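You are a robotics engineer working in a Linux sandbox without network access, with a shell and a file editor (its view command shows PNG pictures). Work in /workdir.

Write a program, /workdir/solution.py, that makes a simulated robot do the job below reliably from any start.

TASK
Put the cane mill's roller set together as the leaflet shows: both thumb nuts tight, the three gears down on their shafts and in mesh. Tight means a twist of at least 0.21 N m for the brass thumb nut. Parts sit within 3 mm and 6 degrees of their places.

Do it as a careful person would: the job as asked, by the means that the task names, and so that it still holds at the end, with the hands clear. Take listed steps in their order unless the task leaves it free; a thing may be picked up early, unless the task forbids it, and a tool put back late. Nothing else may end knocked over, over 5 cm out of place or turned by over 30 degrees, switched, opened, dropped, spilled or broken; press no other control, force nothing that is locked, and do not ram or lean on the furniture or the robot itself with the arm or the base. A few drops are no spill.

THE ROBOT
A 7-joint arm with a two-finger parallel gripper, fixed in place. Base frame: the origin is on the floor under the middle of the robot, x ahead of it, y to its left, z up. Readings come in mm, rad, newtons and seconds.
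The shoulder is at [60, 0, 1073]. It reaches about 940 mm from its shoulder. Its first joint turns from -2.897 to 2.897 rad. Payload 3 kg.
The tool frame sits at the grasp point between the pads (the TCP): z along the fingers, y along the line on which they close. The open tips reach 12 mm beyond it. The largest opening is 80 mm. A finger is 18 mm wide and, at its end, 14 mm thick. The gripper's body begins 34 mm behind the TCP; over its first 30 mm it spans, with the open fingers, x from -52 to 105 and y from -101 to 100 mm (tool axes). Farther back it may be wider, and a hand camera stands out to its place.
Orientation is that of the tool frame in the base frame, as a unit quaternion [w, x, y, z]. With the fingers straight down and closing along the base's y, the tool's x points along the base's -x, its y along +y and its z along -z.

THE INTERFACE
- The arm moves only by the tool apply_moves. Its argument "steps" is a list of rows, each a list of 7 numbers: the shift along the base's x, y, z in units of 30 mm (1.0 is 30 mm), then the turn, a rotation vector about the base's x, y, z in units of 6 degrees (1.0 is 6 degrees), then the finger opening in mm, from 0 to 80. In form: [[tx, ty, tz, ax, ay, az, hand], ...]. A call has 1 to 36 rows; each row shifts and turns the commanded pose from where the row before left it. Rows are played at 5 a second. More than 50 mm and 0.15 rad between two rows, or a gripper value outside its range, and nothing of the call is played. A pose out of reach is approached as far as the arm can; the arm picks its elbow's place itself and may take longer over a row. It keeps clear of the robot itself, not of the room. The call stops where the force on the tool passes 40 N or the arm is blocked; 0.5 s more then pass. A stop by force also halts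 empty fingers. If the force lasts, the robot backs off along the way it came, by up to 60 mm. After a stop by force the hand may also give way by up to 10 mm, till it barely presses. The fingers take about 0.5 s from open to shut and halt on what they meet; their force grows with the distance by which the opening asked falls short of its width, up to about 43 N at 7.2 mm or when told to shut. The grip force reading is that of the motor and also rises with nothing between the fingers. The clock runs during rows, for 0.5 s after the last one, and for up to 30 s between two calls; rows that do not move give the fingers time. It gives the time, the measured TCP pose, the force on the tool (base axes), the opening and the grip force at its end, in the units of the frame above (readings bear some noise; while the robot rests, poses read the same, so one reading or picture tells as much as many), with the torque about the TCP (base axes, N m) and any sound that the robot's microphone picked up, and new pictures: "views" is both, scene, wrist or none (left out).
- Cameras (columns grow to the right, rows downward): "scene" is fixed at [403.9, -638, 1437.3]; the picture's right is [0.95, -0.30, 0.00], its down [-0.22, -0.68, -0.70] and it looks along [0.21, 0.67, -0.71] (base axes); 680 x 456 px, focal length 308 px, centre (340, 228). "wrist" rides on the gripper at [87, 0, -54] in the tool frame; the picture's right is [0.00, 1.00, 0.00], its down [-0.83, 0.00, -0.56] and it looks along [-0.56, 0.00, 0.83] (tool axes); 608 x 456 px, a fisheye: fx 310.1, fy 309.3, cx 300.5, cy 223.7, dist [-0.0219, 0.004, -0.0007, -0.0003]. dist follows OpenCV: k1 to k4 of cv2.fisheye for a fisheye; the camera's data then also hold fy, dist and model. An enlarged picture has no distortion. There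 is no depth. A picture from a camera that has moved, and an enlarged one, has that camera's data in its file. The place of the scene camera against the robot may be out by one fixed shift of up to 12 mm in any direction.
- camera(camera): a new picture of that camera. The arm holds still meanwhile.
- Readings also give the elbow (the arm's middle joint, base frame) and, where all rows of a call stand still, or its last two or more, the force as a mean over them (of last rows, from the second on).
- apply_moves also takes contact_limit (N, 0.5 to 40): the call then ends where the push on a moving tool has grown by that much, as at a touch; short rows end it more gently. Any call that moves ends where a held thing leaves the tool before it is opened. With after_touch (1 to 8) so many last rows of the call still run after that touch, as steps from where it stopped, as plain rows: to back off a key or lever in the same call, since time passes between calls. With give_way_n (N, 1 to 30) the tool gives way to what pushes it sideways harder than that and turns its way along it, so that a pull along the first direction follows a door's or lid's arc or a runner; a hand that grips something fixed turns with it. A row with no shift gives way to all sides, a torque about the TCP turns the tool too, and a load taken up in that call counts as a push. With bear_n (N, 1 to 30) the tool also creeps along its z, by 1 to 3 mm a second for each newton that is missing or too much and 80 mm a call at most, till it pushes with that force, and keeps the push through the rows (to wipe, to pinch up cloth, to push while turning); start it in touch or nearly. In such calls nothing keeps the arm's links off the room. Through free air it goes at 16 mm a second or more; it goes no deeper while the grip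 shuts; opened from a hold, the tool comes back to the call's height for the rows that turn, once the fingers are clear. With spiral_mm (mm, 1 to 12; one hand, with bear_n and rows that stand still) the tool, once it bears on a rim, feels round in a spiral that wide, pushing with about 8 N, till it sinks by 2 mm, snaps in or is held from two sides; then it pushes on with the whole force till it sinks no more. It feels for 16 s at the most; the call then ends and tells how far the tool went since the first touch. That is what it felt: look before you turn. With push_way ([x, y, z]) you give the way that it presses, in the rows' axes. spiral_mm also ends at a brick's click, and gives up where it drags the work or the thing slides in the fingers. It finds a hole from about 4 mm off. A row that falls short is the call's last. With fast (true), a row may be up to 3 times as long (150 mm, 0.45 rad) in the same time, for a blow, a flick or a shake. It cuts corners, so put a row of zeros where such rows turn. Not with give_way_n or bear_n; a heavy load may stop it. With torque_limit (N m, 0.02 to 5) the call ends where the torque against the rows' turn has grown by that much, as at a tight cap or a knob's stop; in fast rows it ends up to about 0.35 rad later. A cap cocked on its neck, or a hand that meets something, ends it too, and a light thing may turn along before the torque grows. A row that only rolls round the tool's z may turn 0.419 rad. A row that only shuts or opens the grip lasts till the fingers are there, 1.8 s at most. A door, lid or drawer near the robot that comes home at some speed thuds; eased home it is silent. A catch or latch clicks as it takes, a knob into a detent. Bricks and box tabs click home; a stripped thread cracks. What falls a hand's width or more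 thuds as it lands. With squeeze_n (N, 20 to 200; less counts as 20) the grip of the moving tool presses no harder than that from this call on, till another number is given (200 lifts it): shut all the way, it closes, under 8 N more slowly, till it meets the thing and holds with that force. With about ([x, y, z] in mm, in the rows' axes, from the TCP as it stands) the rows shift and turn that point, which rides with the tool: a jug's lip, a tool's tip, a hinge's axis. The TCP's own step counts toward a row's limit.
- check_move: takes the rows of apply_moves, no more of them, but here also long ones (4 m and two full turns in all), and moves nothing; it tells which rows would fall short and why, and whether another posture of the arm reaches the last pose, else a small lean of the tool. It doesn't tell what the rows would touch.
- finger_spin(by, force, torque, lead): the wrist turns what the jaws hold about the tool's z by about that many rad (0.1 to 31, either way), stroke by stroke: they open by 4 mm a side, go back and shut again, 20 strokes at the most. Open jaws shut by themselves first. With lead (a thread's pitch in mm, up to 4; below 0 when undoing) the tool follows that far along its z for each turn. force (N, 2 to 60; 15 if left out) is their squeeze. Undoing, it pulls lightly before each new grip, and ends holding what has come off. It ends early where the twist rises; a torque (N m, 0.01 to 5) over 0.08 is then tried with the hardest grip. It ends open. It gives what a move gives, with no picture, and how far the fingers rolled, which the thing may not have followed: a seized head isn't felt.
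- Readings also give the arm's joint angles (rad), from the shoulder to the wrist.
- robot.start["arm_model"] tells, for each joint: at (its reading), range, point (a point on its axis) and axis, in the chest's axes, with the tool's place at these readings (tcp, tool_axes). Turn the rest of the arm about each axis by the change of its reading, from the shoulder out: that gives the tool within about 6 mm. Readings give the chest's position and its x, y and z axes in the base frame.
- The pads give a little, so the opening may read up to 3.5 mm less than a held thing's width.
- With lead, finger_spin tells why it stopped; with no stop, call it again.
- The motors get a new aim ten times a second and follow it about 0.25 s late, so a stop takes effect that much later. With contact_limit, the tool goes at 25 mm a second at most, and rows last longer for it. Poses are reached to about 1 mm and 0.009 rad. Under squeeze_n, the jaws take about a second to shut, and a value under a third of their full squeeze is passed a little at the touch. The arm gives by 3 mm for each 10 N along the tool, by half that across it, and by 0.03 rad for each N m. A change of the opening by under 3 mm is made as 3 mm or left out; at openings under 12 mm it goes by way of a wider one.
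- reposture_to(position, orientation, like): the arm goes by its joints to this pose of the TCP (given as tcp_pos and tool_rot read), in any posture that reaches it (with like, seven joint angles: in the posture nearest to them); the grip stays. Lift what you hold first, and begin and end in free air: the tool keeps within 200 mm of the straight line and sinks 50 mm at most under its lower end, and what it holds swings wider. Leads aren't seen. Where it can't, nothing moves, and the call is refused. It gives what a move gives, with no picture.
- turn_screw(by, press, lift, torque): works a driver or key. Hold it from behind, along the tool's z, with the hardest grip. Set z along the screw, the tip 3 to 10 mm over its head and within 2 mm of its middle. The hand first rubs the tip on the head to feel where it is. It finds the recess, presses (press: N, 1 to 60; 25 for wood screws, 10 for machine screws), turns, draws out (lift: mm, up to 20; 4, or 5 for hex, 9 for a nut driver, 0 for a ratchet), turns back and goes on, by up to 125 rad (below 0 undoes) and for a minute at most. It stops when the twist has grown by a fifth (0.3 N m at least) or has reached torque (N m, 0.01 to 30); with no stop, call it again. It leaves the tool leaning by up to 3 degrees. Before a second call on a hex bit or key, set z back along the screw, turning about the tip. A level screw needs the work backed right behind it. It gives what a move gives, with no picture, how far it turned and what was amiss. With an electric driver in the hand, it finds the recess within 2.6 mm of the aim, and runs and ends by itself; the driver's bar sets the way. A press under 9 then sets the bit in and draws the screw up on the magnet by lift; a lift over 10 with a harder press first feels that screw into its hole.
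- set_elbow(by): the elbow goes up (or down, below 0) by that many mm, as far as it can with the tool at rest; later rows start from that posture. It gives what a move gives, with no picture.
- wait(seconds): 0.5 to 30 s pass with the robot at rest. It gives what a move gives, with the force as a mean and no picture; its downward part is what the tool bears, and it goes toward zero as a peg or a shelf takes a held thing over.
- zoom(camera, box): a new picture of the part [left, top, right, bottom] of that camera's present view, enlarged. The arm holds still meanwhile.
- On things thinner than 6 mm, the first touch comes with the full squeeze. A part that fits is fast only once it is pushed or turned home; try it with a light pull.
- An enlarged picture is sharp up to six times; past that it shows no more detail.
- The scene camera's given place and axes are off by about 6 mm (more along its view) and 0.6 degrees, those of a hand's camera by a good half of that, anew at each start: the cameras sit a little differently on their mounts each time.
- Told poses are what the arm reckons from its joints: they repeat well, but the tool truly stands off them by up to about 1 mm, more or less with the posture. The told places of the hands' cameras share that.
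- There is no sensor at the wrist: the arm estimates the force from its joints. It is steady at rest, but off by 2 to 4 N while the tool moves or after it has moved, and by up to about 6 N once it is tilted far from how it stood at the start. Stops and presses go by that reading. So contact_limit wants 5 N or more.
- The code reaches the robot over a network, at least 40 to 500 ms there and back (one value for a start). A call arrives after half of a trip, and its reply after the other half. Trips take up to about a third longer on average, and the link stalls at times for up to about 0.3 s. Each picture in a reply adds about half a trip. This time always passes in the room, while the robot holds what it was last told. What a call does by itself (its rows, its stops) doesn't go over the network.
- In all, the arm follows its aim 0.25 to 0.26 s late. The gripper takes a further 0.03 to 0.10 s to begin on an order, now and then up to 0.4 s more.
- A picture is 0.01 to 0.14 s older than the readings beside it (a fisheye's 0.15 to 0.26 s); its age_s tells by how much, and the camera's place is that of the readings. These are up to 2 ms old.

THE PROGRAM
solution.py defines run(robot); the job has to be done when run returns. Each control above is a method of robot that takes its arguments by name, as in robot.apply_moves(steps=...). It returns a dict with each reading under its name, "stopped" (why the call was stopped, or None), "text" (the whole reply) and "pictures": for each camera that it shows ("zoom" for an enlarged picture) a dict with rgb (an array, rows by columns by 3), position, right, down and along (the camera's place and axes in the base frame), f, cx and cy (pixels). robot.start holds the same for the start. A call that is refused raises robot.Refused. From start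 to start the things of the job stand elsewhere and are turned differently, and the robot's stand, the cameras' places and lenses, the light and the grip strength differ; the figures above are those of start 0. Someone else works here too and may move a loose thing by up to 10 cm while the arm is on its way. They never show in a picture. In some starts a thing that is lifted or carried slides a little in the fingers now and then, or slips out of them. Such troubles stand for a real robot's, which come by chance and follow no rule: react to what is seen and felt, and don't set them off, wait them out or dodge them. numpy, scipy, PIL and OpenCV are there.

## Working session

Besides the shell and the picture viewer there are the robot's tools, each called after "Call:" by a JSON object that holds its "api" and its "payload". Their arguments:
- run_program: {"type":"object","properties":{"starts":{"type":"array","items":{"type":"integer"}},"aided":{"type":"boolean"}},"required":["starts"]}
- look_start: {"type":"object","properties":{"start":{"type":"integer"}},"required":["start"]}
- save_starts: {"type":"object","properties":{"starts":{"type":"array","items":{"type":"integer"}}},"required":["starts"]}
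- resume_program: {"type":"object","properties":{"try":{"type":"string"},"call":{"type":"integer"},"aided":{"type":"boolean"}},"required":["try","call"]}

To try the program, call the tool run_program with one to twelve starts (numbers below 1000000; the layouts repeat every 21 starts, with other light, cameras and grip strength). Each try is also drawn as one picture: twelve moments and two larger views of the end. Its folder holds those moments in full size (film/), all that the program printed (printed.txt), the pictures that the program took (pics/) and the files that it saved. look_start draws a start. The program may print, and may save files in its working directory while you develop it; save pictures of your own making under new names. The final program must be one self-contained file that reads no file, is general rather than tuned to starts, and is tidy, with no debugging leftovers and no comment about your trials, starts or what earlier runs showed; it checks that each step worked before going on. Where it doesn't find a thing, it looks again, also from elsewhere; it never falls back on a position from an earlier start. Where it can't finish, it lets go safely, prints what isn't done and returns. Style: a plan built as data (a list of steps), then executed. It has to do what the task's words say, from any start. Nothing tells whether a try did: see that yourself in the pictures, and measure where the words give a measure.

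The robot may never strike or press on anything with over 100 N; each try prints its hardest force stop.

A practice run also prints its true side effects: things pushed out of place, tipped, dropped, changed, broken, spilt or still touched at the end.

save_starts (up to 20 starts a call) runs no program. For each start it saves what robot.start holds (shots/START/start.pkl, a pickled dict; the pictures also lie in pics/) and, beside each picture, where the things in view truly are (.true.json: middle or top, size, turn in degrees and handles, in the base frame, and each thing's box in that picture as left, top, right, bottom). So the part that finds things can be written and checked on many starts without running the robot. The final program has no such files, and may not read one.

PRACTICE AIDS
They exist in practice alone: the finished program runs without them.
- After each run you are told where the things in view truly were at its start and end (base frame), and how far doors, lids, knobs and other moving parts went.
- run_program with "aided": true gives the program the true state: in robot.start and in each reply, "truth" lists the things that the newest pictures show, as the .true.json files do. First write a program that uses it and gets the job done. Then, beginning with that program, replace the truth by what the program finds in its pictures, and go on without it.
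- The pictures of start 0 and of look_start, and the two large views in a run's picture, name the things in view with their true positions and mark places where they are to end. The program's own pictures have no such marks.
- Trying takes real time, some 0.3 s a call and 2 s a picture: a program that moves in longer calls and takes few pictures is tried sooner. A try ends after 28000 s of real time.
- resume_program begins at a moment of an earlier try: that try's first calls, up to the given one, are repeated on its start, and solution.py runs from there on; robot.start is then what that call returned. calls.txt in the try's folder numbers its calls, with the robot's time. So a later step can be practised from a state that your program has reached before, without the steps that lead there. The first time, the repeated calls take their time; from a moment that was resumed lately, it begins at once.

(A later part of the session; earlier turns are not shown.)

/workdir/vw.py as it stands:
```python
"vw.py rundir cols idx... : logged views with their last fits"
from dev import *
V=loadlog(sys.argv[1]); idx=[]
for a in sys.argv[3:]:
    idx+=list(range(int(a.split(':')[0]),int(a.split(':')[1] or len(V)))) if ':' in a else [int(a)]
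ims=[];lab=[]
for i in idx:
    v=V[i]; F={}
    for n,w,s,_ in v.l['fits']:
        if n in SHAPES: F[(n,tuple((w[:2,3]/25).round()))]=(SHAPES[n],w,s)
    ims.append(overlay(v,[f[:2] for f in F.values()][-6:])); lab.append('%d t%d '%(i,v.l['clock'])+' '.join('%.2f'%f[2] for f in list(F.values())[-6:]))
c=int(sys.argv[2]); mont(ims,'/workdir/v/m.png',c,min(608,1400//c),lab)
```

Call:
{"api": "run_program", "payload": {"starts": [63,68,71,77,80,87,90,94,102,103]}}

```text
start 63: the program ran to its end; ended at 915 s after 581 calls; force stops 1, the hardest at 40 N; side effects: none; picture: runs/037_start63/film.png
truly, at the start (base frame, mm): cane mill frame middle [690.0, -3.0, 800.0], turned -175.0 degrees; large mill roller middle [611.0, 259.0, 803.0], turned -151.0 degrees; brass bush middle [629.0, -222.0, 751.0], turned 4.0 degrees; large gear middle [563.0, -312.0, 755.0], turned -86.0 degrees; small mill roller middle [821.0, 493.0, 766.0], turned 170.0 degrees; brass bush middle [635.0, -307.0, 751.0], turned 4.0 degrees; small gear middle [557.0, -225.0, 755.0], turned -69.0 degrees; small mill roller middle [694.0, 434.0, 803.0], turned -177.0 degrees; brass bush middle [642.0, -391.0, 751.0], turned 4.0 degrees; small gear middle [570.0, -400.0, 755.0], turned -52.0 degrees; bearing plate middle [721.0, -305.0, 771.0], turned 105.0 degrees; brass thumb nut middle [742.0, 324.0, 753.0], turned 76.0 degrees; brass thumb nut middle [697.0, 376.0, 753.0], turned -29.0 degrees
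truly, at the end (base frame, mm): cane mill frame middle [689.0, -4.0, 800.0], turned -175.0 degrees; large mill roller middle [691.0, -23.0, 822.0], turned 177.0 degrees; large gear middle [691.0, -23.0, 875.0], turned -87.0 degrees; small mill roller middle [724.0, 16.0, 822.0], turned 125.0 degrees; small gear middle [724.0, 16.0, 875.0], turned -55.0 degrees; small mill roller middle [652.0, 10.0, 822.0], turned 155.0 degrees; brass bush middle [723.0, 16.0, 856.0], turned 20.0 degrees; small gear middle [651.0, 10.0, 875.0], turned -24.0 degrees; bearing plate middle [689.0, 0.0, 863.0], turned -175.0 degrees; brass thumb nut middle [599.0, -10.0, 863.0], turned 165.0 degrees; brass thumb nut middle [779.0, 5.0, 863.0], turned 62.0 degrees
bush of the first small roller: the bush was not where it had been
solution.py:1139: RuntimeWarning: Mean of empty slice.
  shares.append(shown.mean() + 0.05)
  ret = ret.dtype.type(ret / rcount)
The roller set is assembled.

start 68: the program ran to its end; ended at 853 s after 596 calls; force stops 0; side effects: none; picture: runs/037_start68/film.png
truly, at the start (base frame, mm): cane mill frame middle [764.0, 100.0, 800.0], turned 30.0 degrees; large mill roller middle [583.0, 217.0, 799.0], turned 49.0 degrees; brass bush middle [673.0, -128.0, 751.0], turned 53.0 degrees; large gear middle [594.0, -203.0, 755.0], turned -90.0 degrees; small mill roller middle [606.0, 530.0, 803.0], turned 30.0 degrees; brass bush middle [669.0, -237.0, 751.0], turned -170.0 degrees; small gear middle [595.0, -115.0, 755.0], turned -73.0 degrees; small mill roller middle [751.0, 326.0, 803.0], turned -23.0 degrees; brass bush middle [666.0, -288.0, 751.0], turned 0.0 degrees; small gear middle [594.0, -291.0, 755.0], turned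 -56.0 degrees; bearing plate middle [769.0, -204.0, 771.0], turned -90.0 degrees; brass thumb nut middle [815.0, 434.0, 753.0], turned 126.0 degrees; brass thumb nut middle [826.0, 333.0, 753.0], turned 88.0 degrees; gear tray middle [696.0, -204.0, 748.0], turned -90.0 degrees
truly, at the end (base frame, mm): cane mill frame middle [763.0, 100.0, 800.0], turned 29.0 degrees; large mill roller middle [754.0, 117.0, 822.0], turned 28.0 degrees; large gear middle [754.0, 117.0, 875.0], turned -57.0 degrees; brass bush middle [740.0, 68.0, 856.0], turned -138.0 degrees; small gear middle [803.0, 102.0, 875.0], turned -4.0 degrees; small mill roller middle [740.0, 67.0, 822.0], turned -41.0 degrees; brass bush middle [802.0, 102.0, 856.0], turned 71.0 degrees; small gear middle [739.0, 67.0, 875.0], turned 49.0 degrees; bearing plate middle [764.0, 97.0, 863.0], turned 29.0 degrees; brass thumb nut middle [685.0, 55.0, 863.0], turned -134.0 degrees; brass thumb nut middle [842.0, 142.0, 863.0], turned -96.0 degrees
solution.py:1139: RuntimeWarning: Mean of empty slice.
  shares.append(shown.mean() + 0.05)
  ret = ret.dtype.type(ret / rcount)
second thumb nut: the arm was stopped: stopped in row 7: the held thing left the tool; the commanded pose is now the measured one
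second thumb nut: the thumb nut was not where it had been
The roller set is assembled.

start 71: the program ran to its end; ended at 762 s after 530 calls; force stops 0; side effects: none; picture: runs/037_start71/film.png
truly, at the start (base frame, mm): cane mill frame middle [394.0, 475.0, 800.0], turned -159.0 degrees; large mill roller middle [177.0, 598.0, 803.0], turned -63.0 degrees; brass bush middle [548.0, 305.0, 751.0], turned 51.0 degrees; large gear middle [568.0, 195.0, 755.0], turned -39.0 degrees; small mill roller middle [274.0, 652.0, 803.0], turned -44.0 degrees; brass bush middle [586.0, 266.0, 751.0], turned -50.0 degrees; small gear middle [500.0, 251.0, 755.0], turned -22.0 degrees; small mill roller middle [185.0, 864.0, 803.0], turned -102.0 degrees; brass bush middle [707.0, 191.0, 751.0], turned 19.0 degrees; small gear middle [634.0, 126.0, 755.0], turned 129.0 degrees; bearing plate middle [637.0, 354.0, 771.0], turned 104.0 degrees; brass thumb nut middle [130.0, 757.0, 753.0], turned 179.0 degrees; brass thumb nut middle [55.0, 737.0, 753.0], turned -69.0 degrees
truly, at the end (base frame, mm): cane mill frame middle [394.0, 474.0, 800.0], turned -159.0 degrees; large mill roller middle [401.0, 457.0, 822.0], turned -95.0 degrees; large gear middle [402.0, 456.0, 875.0], turned -8.0 degrees; small gear middle [355.0, 477.0, 875.0], turned 55.0 degrees; small mill roller middle [422.0, 503.0, 822.0], turned -30.0 degrees; brass bush middle [422.0, 503.0, 856.0], turned 61.0 degrees; small gear middle [422.0, 503.0, 875.0], turned 150.0 degrees; bearing plate middle [394.0, 477.0, 863.0], turned -159.0 degrees; brass thumb nut middle [310.0, 443.0, 863.0], turned -73.0 degrees; brass thumb nut middle [478.0, 507.0, 863.0], turned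 3.0 degrees
The roller set is assembled.

start 77: the program ran to its end; ended at 797 s after 554 calls; force stops 0; side effects: none; picture: runs/037_start77/film.png
truly, at the start (base frame, mm): cane mill frame middle [400.0, 554.0, 800.0], turned -152.0 degrees; large mill roller middle [237.0, 520.0, 767.0], turned 165.0 degrees; brass bush middle [642.0, 126.0, 747.0], turned 58.0 degrees; large gear middle [504.0, 221.0, 755.0], turned -45.0 degrees; small mill roller middle [78.0, 817.0, 803.0], turned 132.0 degrees; brass bush middle [555.0, 272.0, 751.0], turned 45.0 degrees; small gear middle [442.0, 283.0, 755.0], turned -28.0 degrees; small mill roller middle [209.0, 705.0, 803.0], turned -130.0 degrees; brass bush middle [589.0, 190.0, 751.0], turned -144.0 degrees; small gear middle [553.0, 140.0, 755.0], turned 33.0 degrees; bearing plate middle [697.0, 213.0, 769.0], turned 132.0 degrees; brass thumb nut middle [52.0, 767.0, 753.0], turned -138.0 degrees; brass thumb nut middle [192.0, 809.0, 753.0], turned -5.0 degrees; gear tray middle [576.0, 293.0, 748.0], turned -45.0 degrees
truly, at the end (base frame, mm): cane mill frame middle [400.0, 553.0, 800.0], turned -152.0 degrees; large mill roller middle [408.0, 536.0, 822.0], turned 179.0 degrees; brass bush middle [423.0, 586.0, 856.0], turned 116.0 degrees; large gear middle [409.0, 537.0, 875.0], turned -1.0 degrees; small mill roller middle [423.0, 585.0, 822.0], turned 128.0 degrees; small gear middle [423.0, 586.0, 875.0], turned 38.0 degrees; small gear middle [360.0, 551.0, 875.0], turned 67.0 degrees; bearing plate middle [398.0, 556.0, 863.0], turned -152.0 degrees; brass thumb nut middle [320.0, 512.0, 863.0], turned -37.0 degrees; brass thumb nut middle [479.0, 597.0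, 863.0], turned 83.0 degrees; gear tray middle [576.0, 293.0, 748.0], turned -45.0 degrees
solution.py:1139: RuntimeWarning: Mean of empty slice.
  shares.append(shown.mean() + 0.05)
  ret = ret.dtype.type(ret / rcount)
The roller set is assembled.

start 80: the program ran to its end; ended at 971 s after 565 calls; force stops 0; side effects: none; picture: runs/037_start80/film.png
truly, at the start (base frame, mm): cane mill frame middle [774.0, 62.0, 800.0], turned -162.0 degrees; large mill roller middle [559.0, 129.0, 799.0], turned 77.0 degrees; brass bush middle [724.0, -160.0, 751.0], turned 158.0 degrees; large gear middle [610.0, -262.0, 755.0], turned -97.0 degrees; small mill roller middle [667.0, 576.0, 761.0], turned 8.0 degrees; brass bush middle [682.0, -271.0, 751.0], turned -7.0 degrees; small gear middle [621.0, -174.0, 755.0], turned -80.0 degrees; small mill roller middle [784.0, 477.0, 803.0], turned -110.0 degrees; brass bush middle [671.0, -355.0, 751.0], turned -7.0 degrees; small gear middle [600.0, -349.0, 755.0], turned -63.0 degrees; bearing plate middle [810.0, -336.0, 770.0], turned 138.0 degrees; brass thumb nut middle [582.0, 387.0, 753.0], turned -93.0 degrees; brass thumb nut middle [693.0, 399.0, 753.0], turned 104.0 degrees; roller tray middle [727.0, 351.0, 748.0], turned -80.0 degrees
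truly, at the end (base frame, mm): cane mill frame middle [774.0, 62.0, 800.0], turned -162.0 degrees; large mill roller middle [780.0, 44.0, 822.0], turned 67.0 degrees; brass bush middle [803.0, 90.0, 856.0], turned 93.0 degrees; large gear middle [780.0, 44.0, 875.0], turned -25.0 degrees; small mill roller middle [802.0, 89.0, 822.0], turned -10.0 degrees; small gear middle [803.0, 90.0, 875.0], turned -101.0 degrees; small mill roller middle [734.0, 68.0, 822.0], turned -133.0 degrees; brass bush middle [734.0, 68.0, 856.0], turned 21.0 degrees; small gear middle [734.0, 68.0, 875.0], turned 46.0 degrees; bearing plate middle [774.0, 66.0, 863.0], turned -162.0 degrees; brass thumb nut middle [688.0, 36.0, 863.0], turned 46.0 degrees; brass thumb nut middle [859.0, 91.0, 863.0], turned -155.0 degrees
solution.py:1139: RuntimeWarning: Mean of empty slice.
  shares.append(shown.mean() + 0.05)
  ret = ret.dtype.type(ret / rcount)
The roller set is assembled.

start 87: the program ran to its end; ended at 883 s after 555 calls; force stops 0; side effects: none; picture: runs/037_start87/film.png
truly, at the start (base frame, mm): cane mill frame middle [494.0, 527.0, 800.0], turned 127.0 degrees; large mill roller middle [282.0, 440.0, 767.0], turned 43.0 degrees; brass bush middle [615.0, 375.0, 751.0], turned -166.0 degrees; large gear middle [563.0, 164.0, 755.0], turned -47.0 degrees; small mill roller middle [120.0, 864.0, 766.0], turned -142.0 degrees; brass bush middle [616.0, 213.0, 751.0], turned 43.0 degrees; small gear middle [503.0, 228.0, 755.0], turned -30.0 degrees; small mill roller middle [171.0, 668.0, 803.0], turned 60.0 degrees; brass bush middle [674.0, 151.0, 751.0], turned 43.0 degrees; small gear middle [607.0, 93.0, 755.0], turned -132.0 degrees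; bearing plate middle [723.0, 265.0, 771.0], turned -114.0 degrees; brass thumb nut middle [272.0, 602.0, 753.0], turned -110.0 degrees; brass thumb nut middle [-4.0, 720.0, 749.0], turned 170.0 degrees; roller tray middle [188.0, 682.0, 748.0], turned -45.0 degrees
truly, at the end (base frame, mm): cane mill frame middle [493.0, 526.0, 800.0], turned 126.0 degrees; large mill roller middle [477.0, 516.0, 822.0], turned -55.0 degrees; brass bush middle [527.0, 507.0, 856.0], turned 110.0 degrees; large gear middle [477.0, 515.0, 875.0], turned 33.0 degrees; small mill roller middle [527.0, 507.0, 822.0], turned -169.0 degrees; small gear middle [527.0, 507.0, 875.0], turned 12.0 degrees; small mill roller middle [485.0, 565.0, 822.0], turned 36.0 degrees; brass bush middle [485.0, 565.0, 856.0], turned 141.0 degrees; small gear middle [485.0, 565.0, 875.0], turned -144.0 degrees; bearing plate middle [495.0, 529.0, 863.0], turned 126.0 degrees; brass thumb nut middle [546.0, 454.0, 863.0], turned -51.0 degrees; brass thumb nut middle [440.0, 600.0, 863.0], turned -121.0 degrees
solution.py:1139: RuntimeWarning: Mean of empty slice.
  shares.append(shown.mean() + 0.05)
  ret = ret.dtype.type(ret / rcount)
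The roller set is assembled.

start 90: the program ran to its end; ended at 745 s after 505 calls; force stops 0; side effects: none; picture: runs/037_start90/film.png
truly, at the start (base frame, mm): cane mill frame middle [405.0, 544.0, 800.0], turned 147.0 degrees; large mill roller middle [89.0, 507.0, 803.0], turned 145.0 degrees; brass bush middle [654.0, 139.0, 747.0], turned -128.0 degrees; large gear middle [469.0, 186.0, 755.0], turned -45.0 degrees; small mill roller middle [135.0, 831.0, 803.0], turned 122.0 degrees; brass bush middle [520.0, 237.0, 751.0], turned 45.0 degrees; small gear middle [407.0, 248.0, 755.0], turned -28.0 degrees; small mill roller middle [92.0, 671.0, 803.0], turned -64.0 degrees; brass bush middle [570.0, 199.0, 751.0], turned -84.0 degrees; small gear middle [531.0, 124.0, 755.0], turned -11.0 degrees; bearing plate middle [593.0, 334.0, 771.0], turned -63.0 degrees; brass thumb nut middle [195.0, 683.0, 753.0], turned -1.0 degrees; brass thumb nut middle [-13.0, 619.0, 753.0], turned 138.0 degrees; gear tray middle [541.0, 258.0, 748.0], turned -45.0 degrees; leaflet middle [585.0, 693.0, 873.0], turned -35.0 degrees
truly, at the end (base frame, mm): cane mill frame middle [405.0, 543.0, 800.0], turned 146.0 degrees; large mill roller middle [395.0, 528.0, 822.0], turned 116.0 degrees; brass bush middle [444.0, 537.0, 856.0], turned -38.0 degrees; large gear middle [394.0, 528.0, 875.0], turned 26.0 degrees; small mill roller middle [444.0, 537.0, 822.0], turned 89.0 degrees; small gear middle [385.0, 577.0, 875.0], turned 6.0 degrees; small mill roller middle [385.0, 577.0, 822.0], turned -84.0 degrees; small gear middle [444.0, 537.0, 875.0], turned 6.0 degrees; bearing plate middle [407.0, 545.0, 863.0], turned 147.0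 degrees; brass thumb nut middle [330.0, 594.0, 863.0], turned 44.0 degrees; brass thumb nut middle [480.0, 494.0, 863.0], turned -80.0 degrees; gear tray middle [541.0, 258.0, 748.0], turned -45.0 degrees
solution.py:1139: RuntimeWarning: Mean of empty slice.
  shares.append(shown.mean() + 0.05)
  ret = ret.dtype.type(ret / rcount)
The roller set is assembled.

start 94: the program ran to its end; ended at 1164 s after 929 calls; force stops 3, the hardest at 44 N; side effects: none; picture: runs/037_start94/film.png
truly, at the start (base frame, mm): cane mill frame middle [355.0, 522.0, 800.0], turned 180.0 degrees; large mill roller middle [114.0, 535.0, 803.0], turned 43.0 degrees; brass bush middle [478.0, 310.0, 751.0], turned 40.0 degrees; large gear middle [478.0, 198.0, 755.0], turned -50.0 degrees; small mill roller middle [155.0, 729.0, 803.0], turned -122.0 degrees; brass bush middle [533.0, 245.0, 751.0], turned 40.0 degrees; small gear middle [421.0, 265.0, 755.0], turned -33.0 degrees; small mill roller middle [86.0, 792.0, 803.0], turned 85.0 degrees; brass bush middle [602.0, 155.0, 751.0], turned 53.0 degrees; small gear middle [536.0, 131.0, 755.0], turned -16.0 degrees; bearing plate middle [670.0, 222.0, 770.0], turned 94.0 degrees; brass thumb nut middle [-72.0, 725.0, 749.0], turned 161.0 degrees; brass thumb nut middle [193.0, 623.0, 753.0], turned 156.0 degrees; gear tray middle [556.0, 265.0, 748.0], turned -50.0 degrees; roller tray middle [117.0, 682.0, 748.0], turned -45.0 degrees; leaflet middle [594.0, 712.0, 873.0], turned -34.0 degrees
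truly, at the end (base frame, mm): cane mill frame middle [355.0, 522.0, 800.0], turned 180.0 degrees; large mill roller middle [355.0, 503.0, 822.0], turned 20.0 degrees; brass bush middle [356.0, 503.0, 856.0], turned 61.0 degrees; large gear middle [478.0, 198.0, 755.0], turned -50.0 degrees; small mill roller middle [319.0, 538.0, 822.0], turned -132.0 degrees; brass bush middle [319.0, 539.0, 860.0], turned 60.0 degrees; small gear middle [421.0, 265.0, 755.0], turned -33.0 degrees; small mill roller middle [391.0, 538.0, 822.0], turned 49.0 degrees; brass bush middle [319.0, 539.0, 875.0], turned 165.0 degrees; small gear middle [536.0, 131.0, 755.0], turned -16.0 degrees; bearing plate middle [356.0, 525.0, 863.0], turned 179.0 degrees; brass thumb nut middle [265.0, 523.0, 863.0], turned -118.0 degrees; brass thumb nut middle [445.0, 522.0, 863.0], turned -176.0 degrees; gear tray middle [556.0, 265.0, 748.0], turned -50.0 degrees
solution.py:1139: RuntimeWarning: Mean of empty slice.
  shares.append(shown.mean() + 0.05)
  ret = ret.dtype.type(ret / rcount)
bush of the large roller: the arm was stopped: stopped in row 1: the force on the tool passed its limit at 40 N (the readings are from after the stop); the commanded pose is now the measured one
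bush of the first small roller: the bush does not go home
bush of the first small roller: what was taken for a bush is a thumb nut
bush of the first small roller: the bush does not go home
bush of the first small roller: what was taken for a bush is a thumb nut
bush of the first small roller: no bush was found
bush of the first small roller: no bush was found
bush of the first small roller: no bush was found
bush of the first small roller: no bush was found
Stopped: bush of the first small roller did not work out
Not done: bush of the first small roller, bush of the second small roller, large gear, first small gear, second small gear

start 102: the program ran to its end; ended at 902 s after 522 calls; force stops 0; side effects: none; picture: runs/037_start102/film.png
truly, at the start (base frame, mm): cane mill frame middle [427.0, 561.0, 800.0], turned 49.0 degrees; large mill roller middle [187.0, 642.0, 803.0], turned -160.0 degrees; brass bush middle [566.0, 420.0, 751.0], turned 7.0 degrees; large gear middle [546.0, 224.0, 755.0], turned -44.0 degrees; small mill roller middle [88.0, 714.0, 803.0], turned -172.0 degrees; brass bush middle [595.0, 276.0, 751.0], turned 46.0 degrees; small gear middle [482.0, 285.0, 755.0], turned -27.0 degrees; small mill roller middle [282.0, 826.0, 803.0], turned -127.0 degrees; brass bush middle [672.0, 218.0, 751.0], turned -149.0 degrees; small gear middle [612.0, 149.0, 755.0], turned 163.0 degrees; bearing plate middle [743.0, 343.0, 771.0], turned -35.0 degrees; brass thumb nut middle [92.0, 806.0, 753.0], turned 131.0 degrees; brass thumb nut middle [162.0, 786.0, 753.0], turned -129.0 degrees; gear tray middle [616.0, 298.0, 748.0], turned -44.0 degrees
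truly, at the end (base frame, mm): cane mill frame middle [427.0, 561.0, 800.0], turned 49.0 degrees; large mill roller middle [413.0, 574.0, 822.0], turned 179.0 degrees; brass bush middle [416.0, 523.0, 856.0], turned -85.0 degrees; large gear middle [413.0, 574.0, 875.0], turned -2.0 degrees; small gear middle [464.0, 577.0, 875.0], turned -34.0 degrees; small mill roller middle [416.0, 523.0, 822.0], turned -147.0 degrees; brass bush middle [463.0, 577.0, 856.0], turned -90.0 degrees; small gear middle [416.0, 523.0, 875.0], turned -154.0 degrees; bearing plate middle [429.0, 559.0, 863.0], turned 48.0 degrees; brass thumb nut middle [368.0, 493.0, 863.0], turned -138.0 degrees; brass thumb nut middle [487.0, 628.0, 863.0], turned -19.0 degrees
second thumb nut: the thumb nut was not where it had been
solution.py:1139: RuntimeWarning: Mean of empty slice.
  shares.append(shown.mean() + 0.05)
  ret = ret.dtype.type(ret / rcount)
The roller set is assembled.

start 103: the program ran to its end; ended at 1012 s after 539 calls; force stops 0; side effects: none; picture: runs/037_start103/film.png
truly, at the start (base frame, mm): cane mill frame middle [725.0, 96.0, 800.0], turned -102.0 degrees; large mill roller middle [587.0, 159.0, 799.0], turned 46.0 degrees; brass bush middle [661.0, -139.0, 751.0], turned -52.0 degrees; large gear middle [574.0, -251.0, 755.0], turned -74.0 degrees; small mill roller middle [731.0, 513.0, 803.0], turned -125.0 degrees; brass bush middle [644.0, -231.0, 751.0], turned 16.0 degrees; small gear middle [747.0, -103.0, 755.0], turned -150.0 degrees; small mill roller middle [579.0, 415.0, 803.0], turned -60.0 degrees; brass bush middle [667.0, -313.0, 751.0], turned 16.0 degrees; small gear middle [598.0, -336.0, 755.0], turned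 -40.0 degrees; bearing plate middle [764.0, -296.0, 770.0], turned -66.0 degrees; brass thumb nut middle [776.0, 372.0, 753.0], turned -34.0 degrees; brass thumb nut middle [601.0, 562.0, 749.0], turned 96.0 degrees
truly, at the end (base frame, mm): cane mill frame middle [724.0, 96.0, 800.0], turned -102.0 degrees; large mill roller middle [743.0, 92.0, 822.0], turned 38.0 degrees; large gear middle [744.0, 92.0, 875.0], turned -51.0 degrees; small mill roller middle [715.0, 135.0, 822.0], turned -147.0 degrees; small gear middle [715.0, 135.0, 875.0], turned 131.0 degrees; small mill roller middle [699.0, 65.0, 822.0], turned -86.0 degrees; brass bush middle [715.0, 135.0, 856.0], turned 93.0 degrees; small gear middle [699.0, 65.0, 875.0], turned -80.0 degrees; bearing plate middle [722.0, 97.0, 863.0], turned -102.0 degrees; brass thumb nut middle [742.0, 184.0, 863.0], turned 92.0 degrees; brass thumb nut middle [704.0, 8.0, 863.0], turned 163.0 degrees
bush of the first small roller: the bush was not where it had been
The roller set is assembled.
```

```bash
cd /workdir; cp solution.py sol_b037.py; awk '/second thumb nut done/{f=1} f' runs/037_start94/log.txt | cut -c1-170 | head -95
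```

```text
t508 v65 carry_out ===== second thumb nut done; call 334 cpu 54 rss 340 dq -24
t514 v66 sight bush [479.15 310.08 744.29] yaw -0.0 tilt 0.0 m0.88,0.61
t516 v67 sight bush [479.15 310.13 744.28] yaw -0.1 tilt 0.0 m0.89,0.83
t516 v67 approach lean0 tw23 d446 lasting True op46
t518 v67 play {'contact_limit': 10} [479.1 310.1 761. ] F[-0.3  0.5  2. ] op46.2 g0  
t519 v67 play {'squeeze_n': 200} [479.2 309.8 760.7] F[0.5 1.  1.6] op30.6 g43  
t521 v68 measure [-0.14 -0.02 16.48] slant 0.4 moved 0.07 m0.79,0.80
t526 v69 follow_frame [357.19 524.06 740.30] yaw 179.5 tilt 0.0 sh0.76
t526 v70 remeasure [0.71 20.16 22.14] yaw 110.3 tilt 0.0 sh1.00
t526 v71 measure [-0.14 -0.14 16.41] slant 0.4 moved 0.13 m0.82,0.84
t529 v72 measure [-0.14 -0.26 16.19] slant 0.4 moved 0.26 m0.81,0.79
t532 v72 play {'contact_limit': 6.5} [356.3 503.7 882.8] F[-1.  -0.5  0.4] op30.6 g43  
t532 v72 lower to 12.5: [ 0.33  0.08 12.11]
t534 v72 play {'contact_limit': 6.5} [356.5 504.  880.6] F[-2.4 -0.9  1.1] op30.6 g43  TOUCH
t534 v72 lower to 4.0: [0.53 0.38 9.91]
t536 v72 play {'contact_limit': 18} [356.4 503.4 878.4] F[-2.1 -0.2 -0.5] op30.4 g43  
t536 v72 stir 1.5
t537 v72 play {'contact_limit': 6.5} [356.1 503.2 874.2] F[-1.1 -0.6  0.5] op30.4 g42  
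t537 v72 lower to 4.0: [ 0.08 -0.41  3.51]
t539 v72 play {'contact_limit': 6.5} [356.4 503.4 866.9] F[-2.5 -2.   2.6] op30.4 g43  
t539 v72 lower to -4.5: [-0.26 -0.39 -3.79]
t545 v72 play {'contact_limit': 12} [357.1 504.2 876. ] F[ 0.  -1.5  1.2] op20.5 g0  TOUCH
t546 v72 play {} [357.2 504.3 875.8] F[ 0.2 -1.7  2. ] op20.5 g0  stopped in row 1: the force on the tool passed its limit at 40 N (the readings are from af
t549 v72 play {'contact_limit': 20} [356.9 503.9 921.4] F[-2.2 -3.   0.6] op20.5 g0  
t549 v72 recover 
t554 v72 play {'contact_limit': 12} [356.9 505.3 876.1] F[-0.6 -0.5 -0.3] op20.5 g0  TOUCH
t556 v73 confirm [-0.07  0.01 -0.75] tilt 0.0 m0.85
t556 v73 carry_out ===== bush of the large roller done; call 370 cpu 56 rss 340 dq -21
t560 v74 sight bush [534.41 245.40 744.29] yaw 0.0 tilt 0.0 m0.88,0.68
t562 v75 sight bush [534.33 245.30 744.27] yaw -0.0 tilt 0.0 m0.89,0.74
t562 v75 approach lean0 tw23 d458 lasting True op46
t564 v75 play {'contact_limit': 10} [534.5 245.5 761.2] F[-1.1  0.4  1.9] op46.5 g0  
t566 v75 play {'squeeze_n': 200} [534.4 245.5 761.1] F[-1.2  0.3  1.9] op30.6 g43  
t568 v76 measure [ 0.24  0.   16.72] slant 0.2 moved 0.12 m0.81,0.81
t574 v77 follow_frame [357.01 522.15 740.30] yaw 179.4 tilt 0.0 sh0.72
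t574 v78 remeasure [36.47 -17.04 22.19] yaw 139.7 tilt 0.0 sh0.98
t574 v79 measure [ 0.25 -0.05 16.7 ] slant 0.2 moved 0.05 m0.82,0.82
t577 v80 measure [ 0.25 -0.15 16.6 ] slant 0.1 moved 0.15 m0.85,0.87
t580 v80 play {'contact_limit': 6.5} [320.9 539.8 883.3] F[-1.2 -0.3  0.5] op30.6 g43  
t580 v80 lower to 12.5: [ 0.32  0.04 12.2 ]
t581 v80 play {'contact_limit': 6.5} [320.8 539.8 880.4] F[-1.8  0.5  0. ] op30.6 g43  TOUCH
t581 v80 lower to 4.0: [0.22 0.04 9.3 ]
t584 v80 play {'contact_limit': 18} [320.6 539.7 879.2] F[-0.8 -0.9 -1.3] op30.6 g43  
t584 v80 stir 1.5
t585 v80 play {'contact_limit': 6.5} [320.5 540.  875.7] F[ 0.3 -1.1 -1.7] op30.6 g43  
t585 v80 lower to 4.0: [-0.08  0.24  4.6 ]
t587 v80 play {'contact_limit': 6.5} [321.  539.5 870.5] F[-0.4  1.1  0.1] op30.6 g43  TOUCH
t587 v80 lower to -4.5: [-0.03  0.78 -0.6 ]
t589 v80 play {'contact_limit': 18} [321.1 538.1 870.7] F[1.  0.2 2.5] op30.6 g43  
t589 v80 stir 1.5
t590 v80 play {'contact_limit': 6.5} [321.3 538.5 870.4] F[0.1 0.4 5.8] op30.6 g42  
t590 v80 lower to -4.5: [ 0.29 -0.2  -0.7 ]
t593 v80 play {'contact_limit': 18} [321.2 537.9 870.4] F[ 0.9 -0.1  2.6] op30.4 g42  
t593 v80 stir 2.0
t594 v80 play {'contact_limit': 6.5} [321.2 538.  870.3] F[-0.9 -1.2  7. ] op30.4 g42  
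t594 v80 lower to -4.5: [ 0.19 -0.75 -0.8 ]
t596 v80 play {'contact_limit': 18} [321.1 538.2 870.2] F[-0.8 -2.2  4.1] op30.4 g42  
t596 v80 stir 2.5
t597 v80 play {'contact_limit': 6.5} [321.1 538.2 870.2] F[-2.2 -2.5  7.9] op30.4 g42  
t597 v80 lower to -4.5: [ 0.09 -0.55 -0.9 ]
t603 v80 play {'contact_limit': 12} [321.1 541.7 880.9] F[-2.7 -0.3  1.3] op20.5 g0  TOUCH
t605 v80 play {'contact_limit': 18} [321.9 540.4 881.2] F[-2.6  1.1  6.3] op20.5 g1  
t605 v80 stir 2.0
t608 v80 play {'contact_limit': 22} [321.6 541.2 881. ] F[-2.7 -1.2  2.2] op20.5 g0  TOUCH
t610 v80 play {'contact_limit': 18} [321.4 540.4 880.9] F[-3.  -2.5  7.9] op20.5 g0  
t610 v80 stir 2.0
t613 v80 play {'contact_limit': 28} [322.1 542.  880.6] F[-1.6 -2.4  6.1] op20.5 g1  TOUCH
t616 v80 play {'contact_limit': 18} [322.2 541.5 880.7] F[-0.2 -1.2 10.1] op20.5 g1  
t616 v80 stir 2.0
t619 v80 play {'contact_limit': 33} [323.  543.1 880.6] F[-1.5 -1.7  8. ] op20.7 g1  stopped in row 12: the force on the tool passed its limit at 42 N (the readings are f
t621 v80 play {'contact_limit': 18} [321.4 542.  880.6] F[-2.   0.1 12.8] op20.7 g2  
t621 v80 stir 2.0
t627 v80 play {'contact_limit': 20} [320.6 540.6 973.9] F[-2.  -0.8  0.4] op20.5 g0  
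t627 v80 recover 
t629 v81 sight TROUBLE what was taken for a bush is a thumb nut m0.78,0.83
t633 v81 play {'contact_limit': 20} [320.7 540.7 969.5] F[ 0.5 -2.9  1.3] op46.5 g0  
t633 v81 recover 
t639 v82 sight bush [602.94 155.11 744.29] yaw -0.3 tilt 0.0 m0.90,0.78
t642 v83 sight bush [602.97 155.11 744.29] yaw -1.0 tilt 0.0 m0.89,0.71
t642 v83 approach lean0 tw-56 d488 lasting True op46
t644 v83 play {'contact_limit': 10} [603.  155.2 762. ] F[-1.1 -0.4  2.3] op46.5 g0  
t646 v83 play {'squeeze_n': 200} [603.  155.1 762. ] F[-1.2 -0.7  2.1] op31.1 g43  
t648 v84 measure [-0.04 -0.02 17.5 ] slant -0.2 moved 0.21 m0.80,0.81
t655 v85 follow_frame [357.22 522.28 740.30] yaw 179.5 tilt 0.0 sh0.70
t655 v86 remeasure [36.90 -16.49 22.07] yaw 139.5 tilt 0.0 sh0.85
t655 v87 measure [-0.04 -0.1  17.5 ] slant -0.2 moved 0.09 m0.82,0.83
t658 v88 measure [-0.03 -0.21 17.49] slant -0.2 moved 0.11 m0.84,0.85
t660 v88 play {'contact_limit': 6.5} [321.  540.  898.4] F[-2.4 -2.3  2.8] op31.1 g43  TOUCH
t660 v88 lower to 12.5: [ 0.75  0.77 26.41]
t661 v88 play {'contact_limit': 6.5} [320.9 538.1 900. ] F[-0.8 -1.8  1.1] op31.1 g43  
t661 v88 lower to 28.4: [-0.57 -1.1  28.01]
t662 v89 measure [-0.03 -0.25 17.49] slant -0.2 moved 0.03 m0.85,0.86
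t665 v89 play {'contact_limit': 6.5} [320.9 539.3 886.6] F[-0.3 -1.9  2.3] op31.1 g42  TOUCH
t665 v89 lower to 12.5: [-0.55  0.04 14.61]
t666 v89 play {'contact_limit': 6.5} [320.8 538.8 886.1] F[-0.5 -1.9  0.1] op31.1 g43  TOUCH
```

```bash
cd /workdir && for s in 63 68 71 77 80 87 90 102 103; do echo "== $s"; awk '/second thumb nut done/{f=1} f' runs/037_start$s/log.txt | grep -E "contact_limit': (12|22|28|33)|lower to -4.5|stir|bush.*done" | sed -E "s/^t[0-9]+ v[0-9]+ //; s/lower to -4.5: \[ *[-0-9.]+ +[-0-9.]+ +([-0-9.]+) *\]/\1/; s/play \{'contact_limit': ([0-9]+)\} \[ *[-0-9.]+ +[-0-9.]+ +([-0-9.]+) *\].*/P\1:\2/; s/carry_out.*/|/" | tr '\n' ' '; echo; done
```

```text
== 63
-0.29 stir 1.5 -3.99 P12:874.7 | -4.09 P12:874.8 | -1.31 stir 1.5 -3.91 P12:874.6 | 
== 68
stir 1.5 0.37 stir 1.5 -4.23 P12:875.5 | -4.15 P12:875.4 | -4.25 P12:875.3 | 
== 71
-0.62 stir 1.5 -1.02 stir 2.0 -4.52 P12:874.4 | stir 1.5 -0.12 stir 1.5 -3.72 P12:874.3 | -4.51 P12:874.2 | 
== 77
stir 1.5 -4.35 P12:875.4 | -4.46 P12:875.2 | stir 1.5 -1.19 stir 1.5 -4.19 P12:875.3 | 
== 80
stir 1.5 -3.2 P12:875. | -1.14 stir 1.5 -1.03 stir 2.0 -1.13 stir 2.5 -3.63 P12:875.1 | -3.92 P12:875.4 | 
== 87
stir 1.5 -4.28 P12:875.4 | stir 1.5 -4.16 P12:875.3 | -4.76 P12:876.4 | 
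== 90
-3.98 P12:875.6 | -4.04 P12:875.5 | stir 1.5 -0.46 stir 1.5 -4.16 P12:875.4 | 
== 102
stir 1.5 -3.48 P12:875.4 | -0.75 stir 1.5 -0.95 stir 2.0 -3.65 P12:875.2 | -2.77 stir 1.5 -2.77 stir 2.0 -2.87 P12:875.5 | 
== 103
stir 1.5 -3.43 P12:875. | -4.77 P12:874.8 | -3.79 P12:874.6 | 
```

```bash
cd /workdir && python3 vw.py runs/037_start94 3 69 70 72 77 78 81; for s in 63 68 71 77 80 87 90 94 102 103; do awk '/first thumb nut done/{f=1} f' runs/037_start$s/log.txt | grep follow_frame | sed -E 's/.*\[ *([-0-9.]+) +([-0-9.]+) .* yaw ([-0-9.]+).*sh(.*)/\1 \2 \3 \4/' | awk -v s=$s 'NR==2{x=$1;y=$2;a=$3} NR>1{printf "(%.1f %.1f %.1f %s) ",$1-x,$2-y,$3-a,$4} END{print s}'; done; echo nuts; grep -h "sight thumb" runs/03[57]_*/log.txt | sed 's/.* m//' | awk -F, '{printf "%.2f\n",$2-$1}' | sort -n | awk '{a[NR]=$1} END{print a[1],a[2],a[3],a[5],a[int(NR/2)],a[NR],NR}'; echo bush;  grep -h "sight bush" runs/03[57]_*/log.txt | sed 's/.* m//' | awk -F, '{printf "%.2f\n",$2-$1}' | sort -n | awk '{a[NR]=$1} END{print a[1],a[int(NR/2)],a[NR-4],a[NR-2],a[NR-1],a[NR],NR}'
```

```text
(0.0 0.0 0.0 0.86) (0.0 -1.1 0.4 0.81) (0.2 -1.0 0.5 0.86) (0.2 0.1 0.0 0.84) (-0.7 0.1 -0.1 0.79) (-1.2 -1.2 0.1 0.83) 63
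(0.0 0.0 0.0 0.80) (-0.6 -0.3 0.5 0.78) (-1.2 0.3 0.8 0.67) (-1.9 -0.6 0.8 0.78) (-0.7 -0.3 0.6 0.77) (-0.5 -1.0 0.9 0.65) 68
(0.0 0.0 0.0 0.82) (0.1 0.1 -0.2 0.91) (-0.4 0.8 -0.3 0.87) (-0.1 -0.3 -0.3 0.69) (-0.5 -0.4 -0.3 0.89) (-0.4 0.7 -0.3 0.82) 71
(0.0 0.0 0.0 0.75) (-0.3 0.3 -0.1 0.79) (-0.3 0.7 -0.2 0.83) (0.1 -0.2 -0.3 0.85) (0.0 -0.1 -0.1 0.89) (0.4 -0.3 -0.1 0.84) 77
(0.0 0.0 0.0 0.80) (-0.5 0.3 0.0 0.78) (-0.1 -0.0 0.2 0.88) (0.2 -1.0 0.1 0.90) (-1.3 -1.6 0.1 0.78) (-0.2 -0.3 0.1 0.79) 80
(0.0 0.0 0.0 0.93) (-0.3 -0.3 0.2 0.90) (0.0 0.0 0.0 0.92) (1.5 -1.0 -0.1 0.83) (-0.8 -0.7 0.0 0.85) (-0.3 0.6 0.0 0.90) 87
(0.0 0.0 0.0 0.87) (0.0 -0.1 -0.1 0.90) (1.0 -0.5 -0.2 0.84) (-0.1 0.0 -0.2 0.97) (-0.1 -0.8 -0.4 0.80) (-0.2 -0.6 -0.1 0.60) 90
(0.0 0.0 0.0 0.76) (-0.2 -1.9 -0.1 0.72) (0.0 -1.8 0.0 0.70) 94
(0.0 0.0 0.0 0.90) (-1.2 -0.4 -0.1 0.83) (0.3 -0.6 0.2 0.81) (-0.4 -0.4 0.2 0.77) (0.8 -1.2 0.2 0.81) (0.8 -1.5 0.3 0.59) 102
(0.0 0.0 0.0 0.83) (-0.4 0.2 -0.1 0.89) (0.1 -1.2 0.2 0.91) (0.0 0.1 0.0 0.96) (0.1 0.8 0.1 0.83) (-0.8 0.3 0.3 0.64) 103
nuts
0.14 0.14 0.16 0.17 0.24 0.36 90
bush
-0.45 -0.20 -0.02 -0.01 -0.01 0.01 111
```

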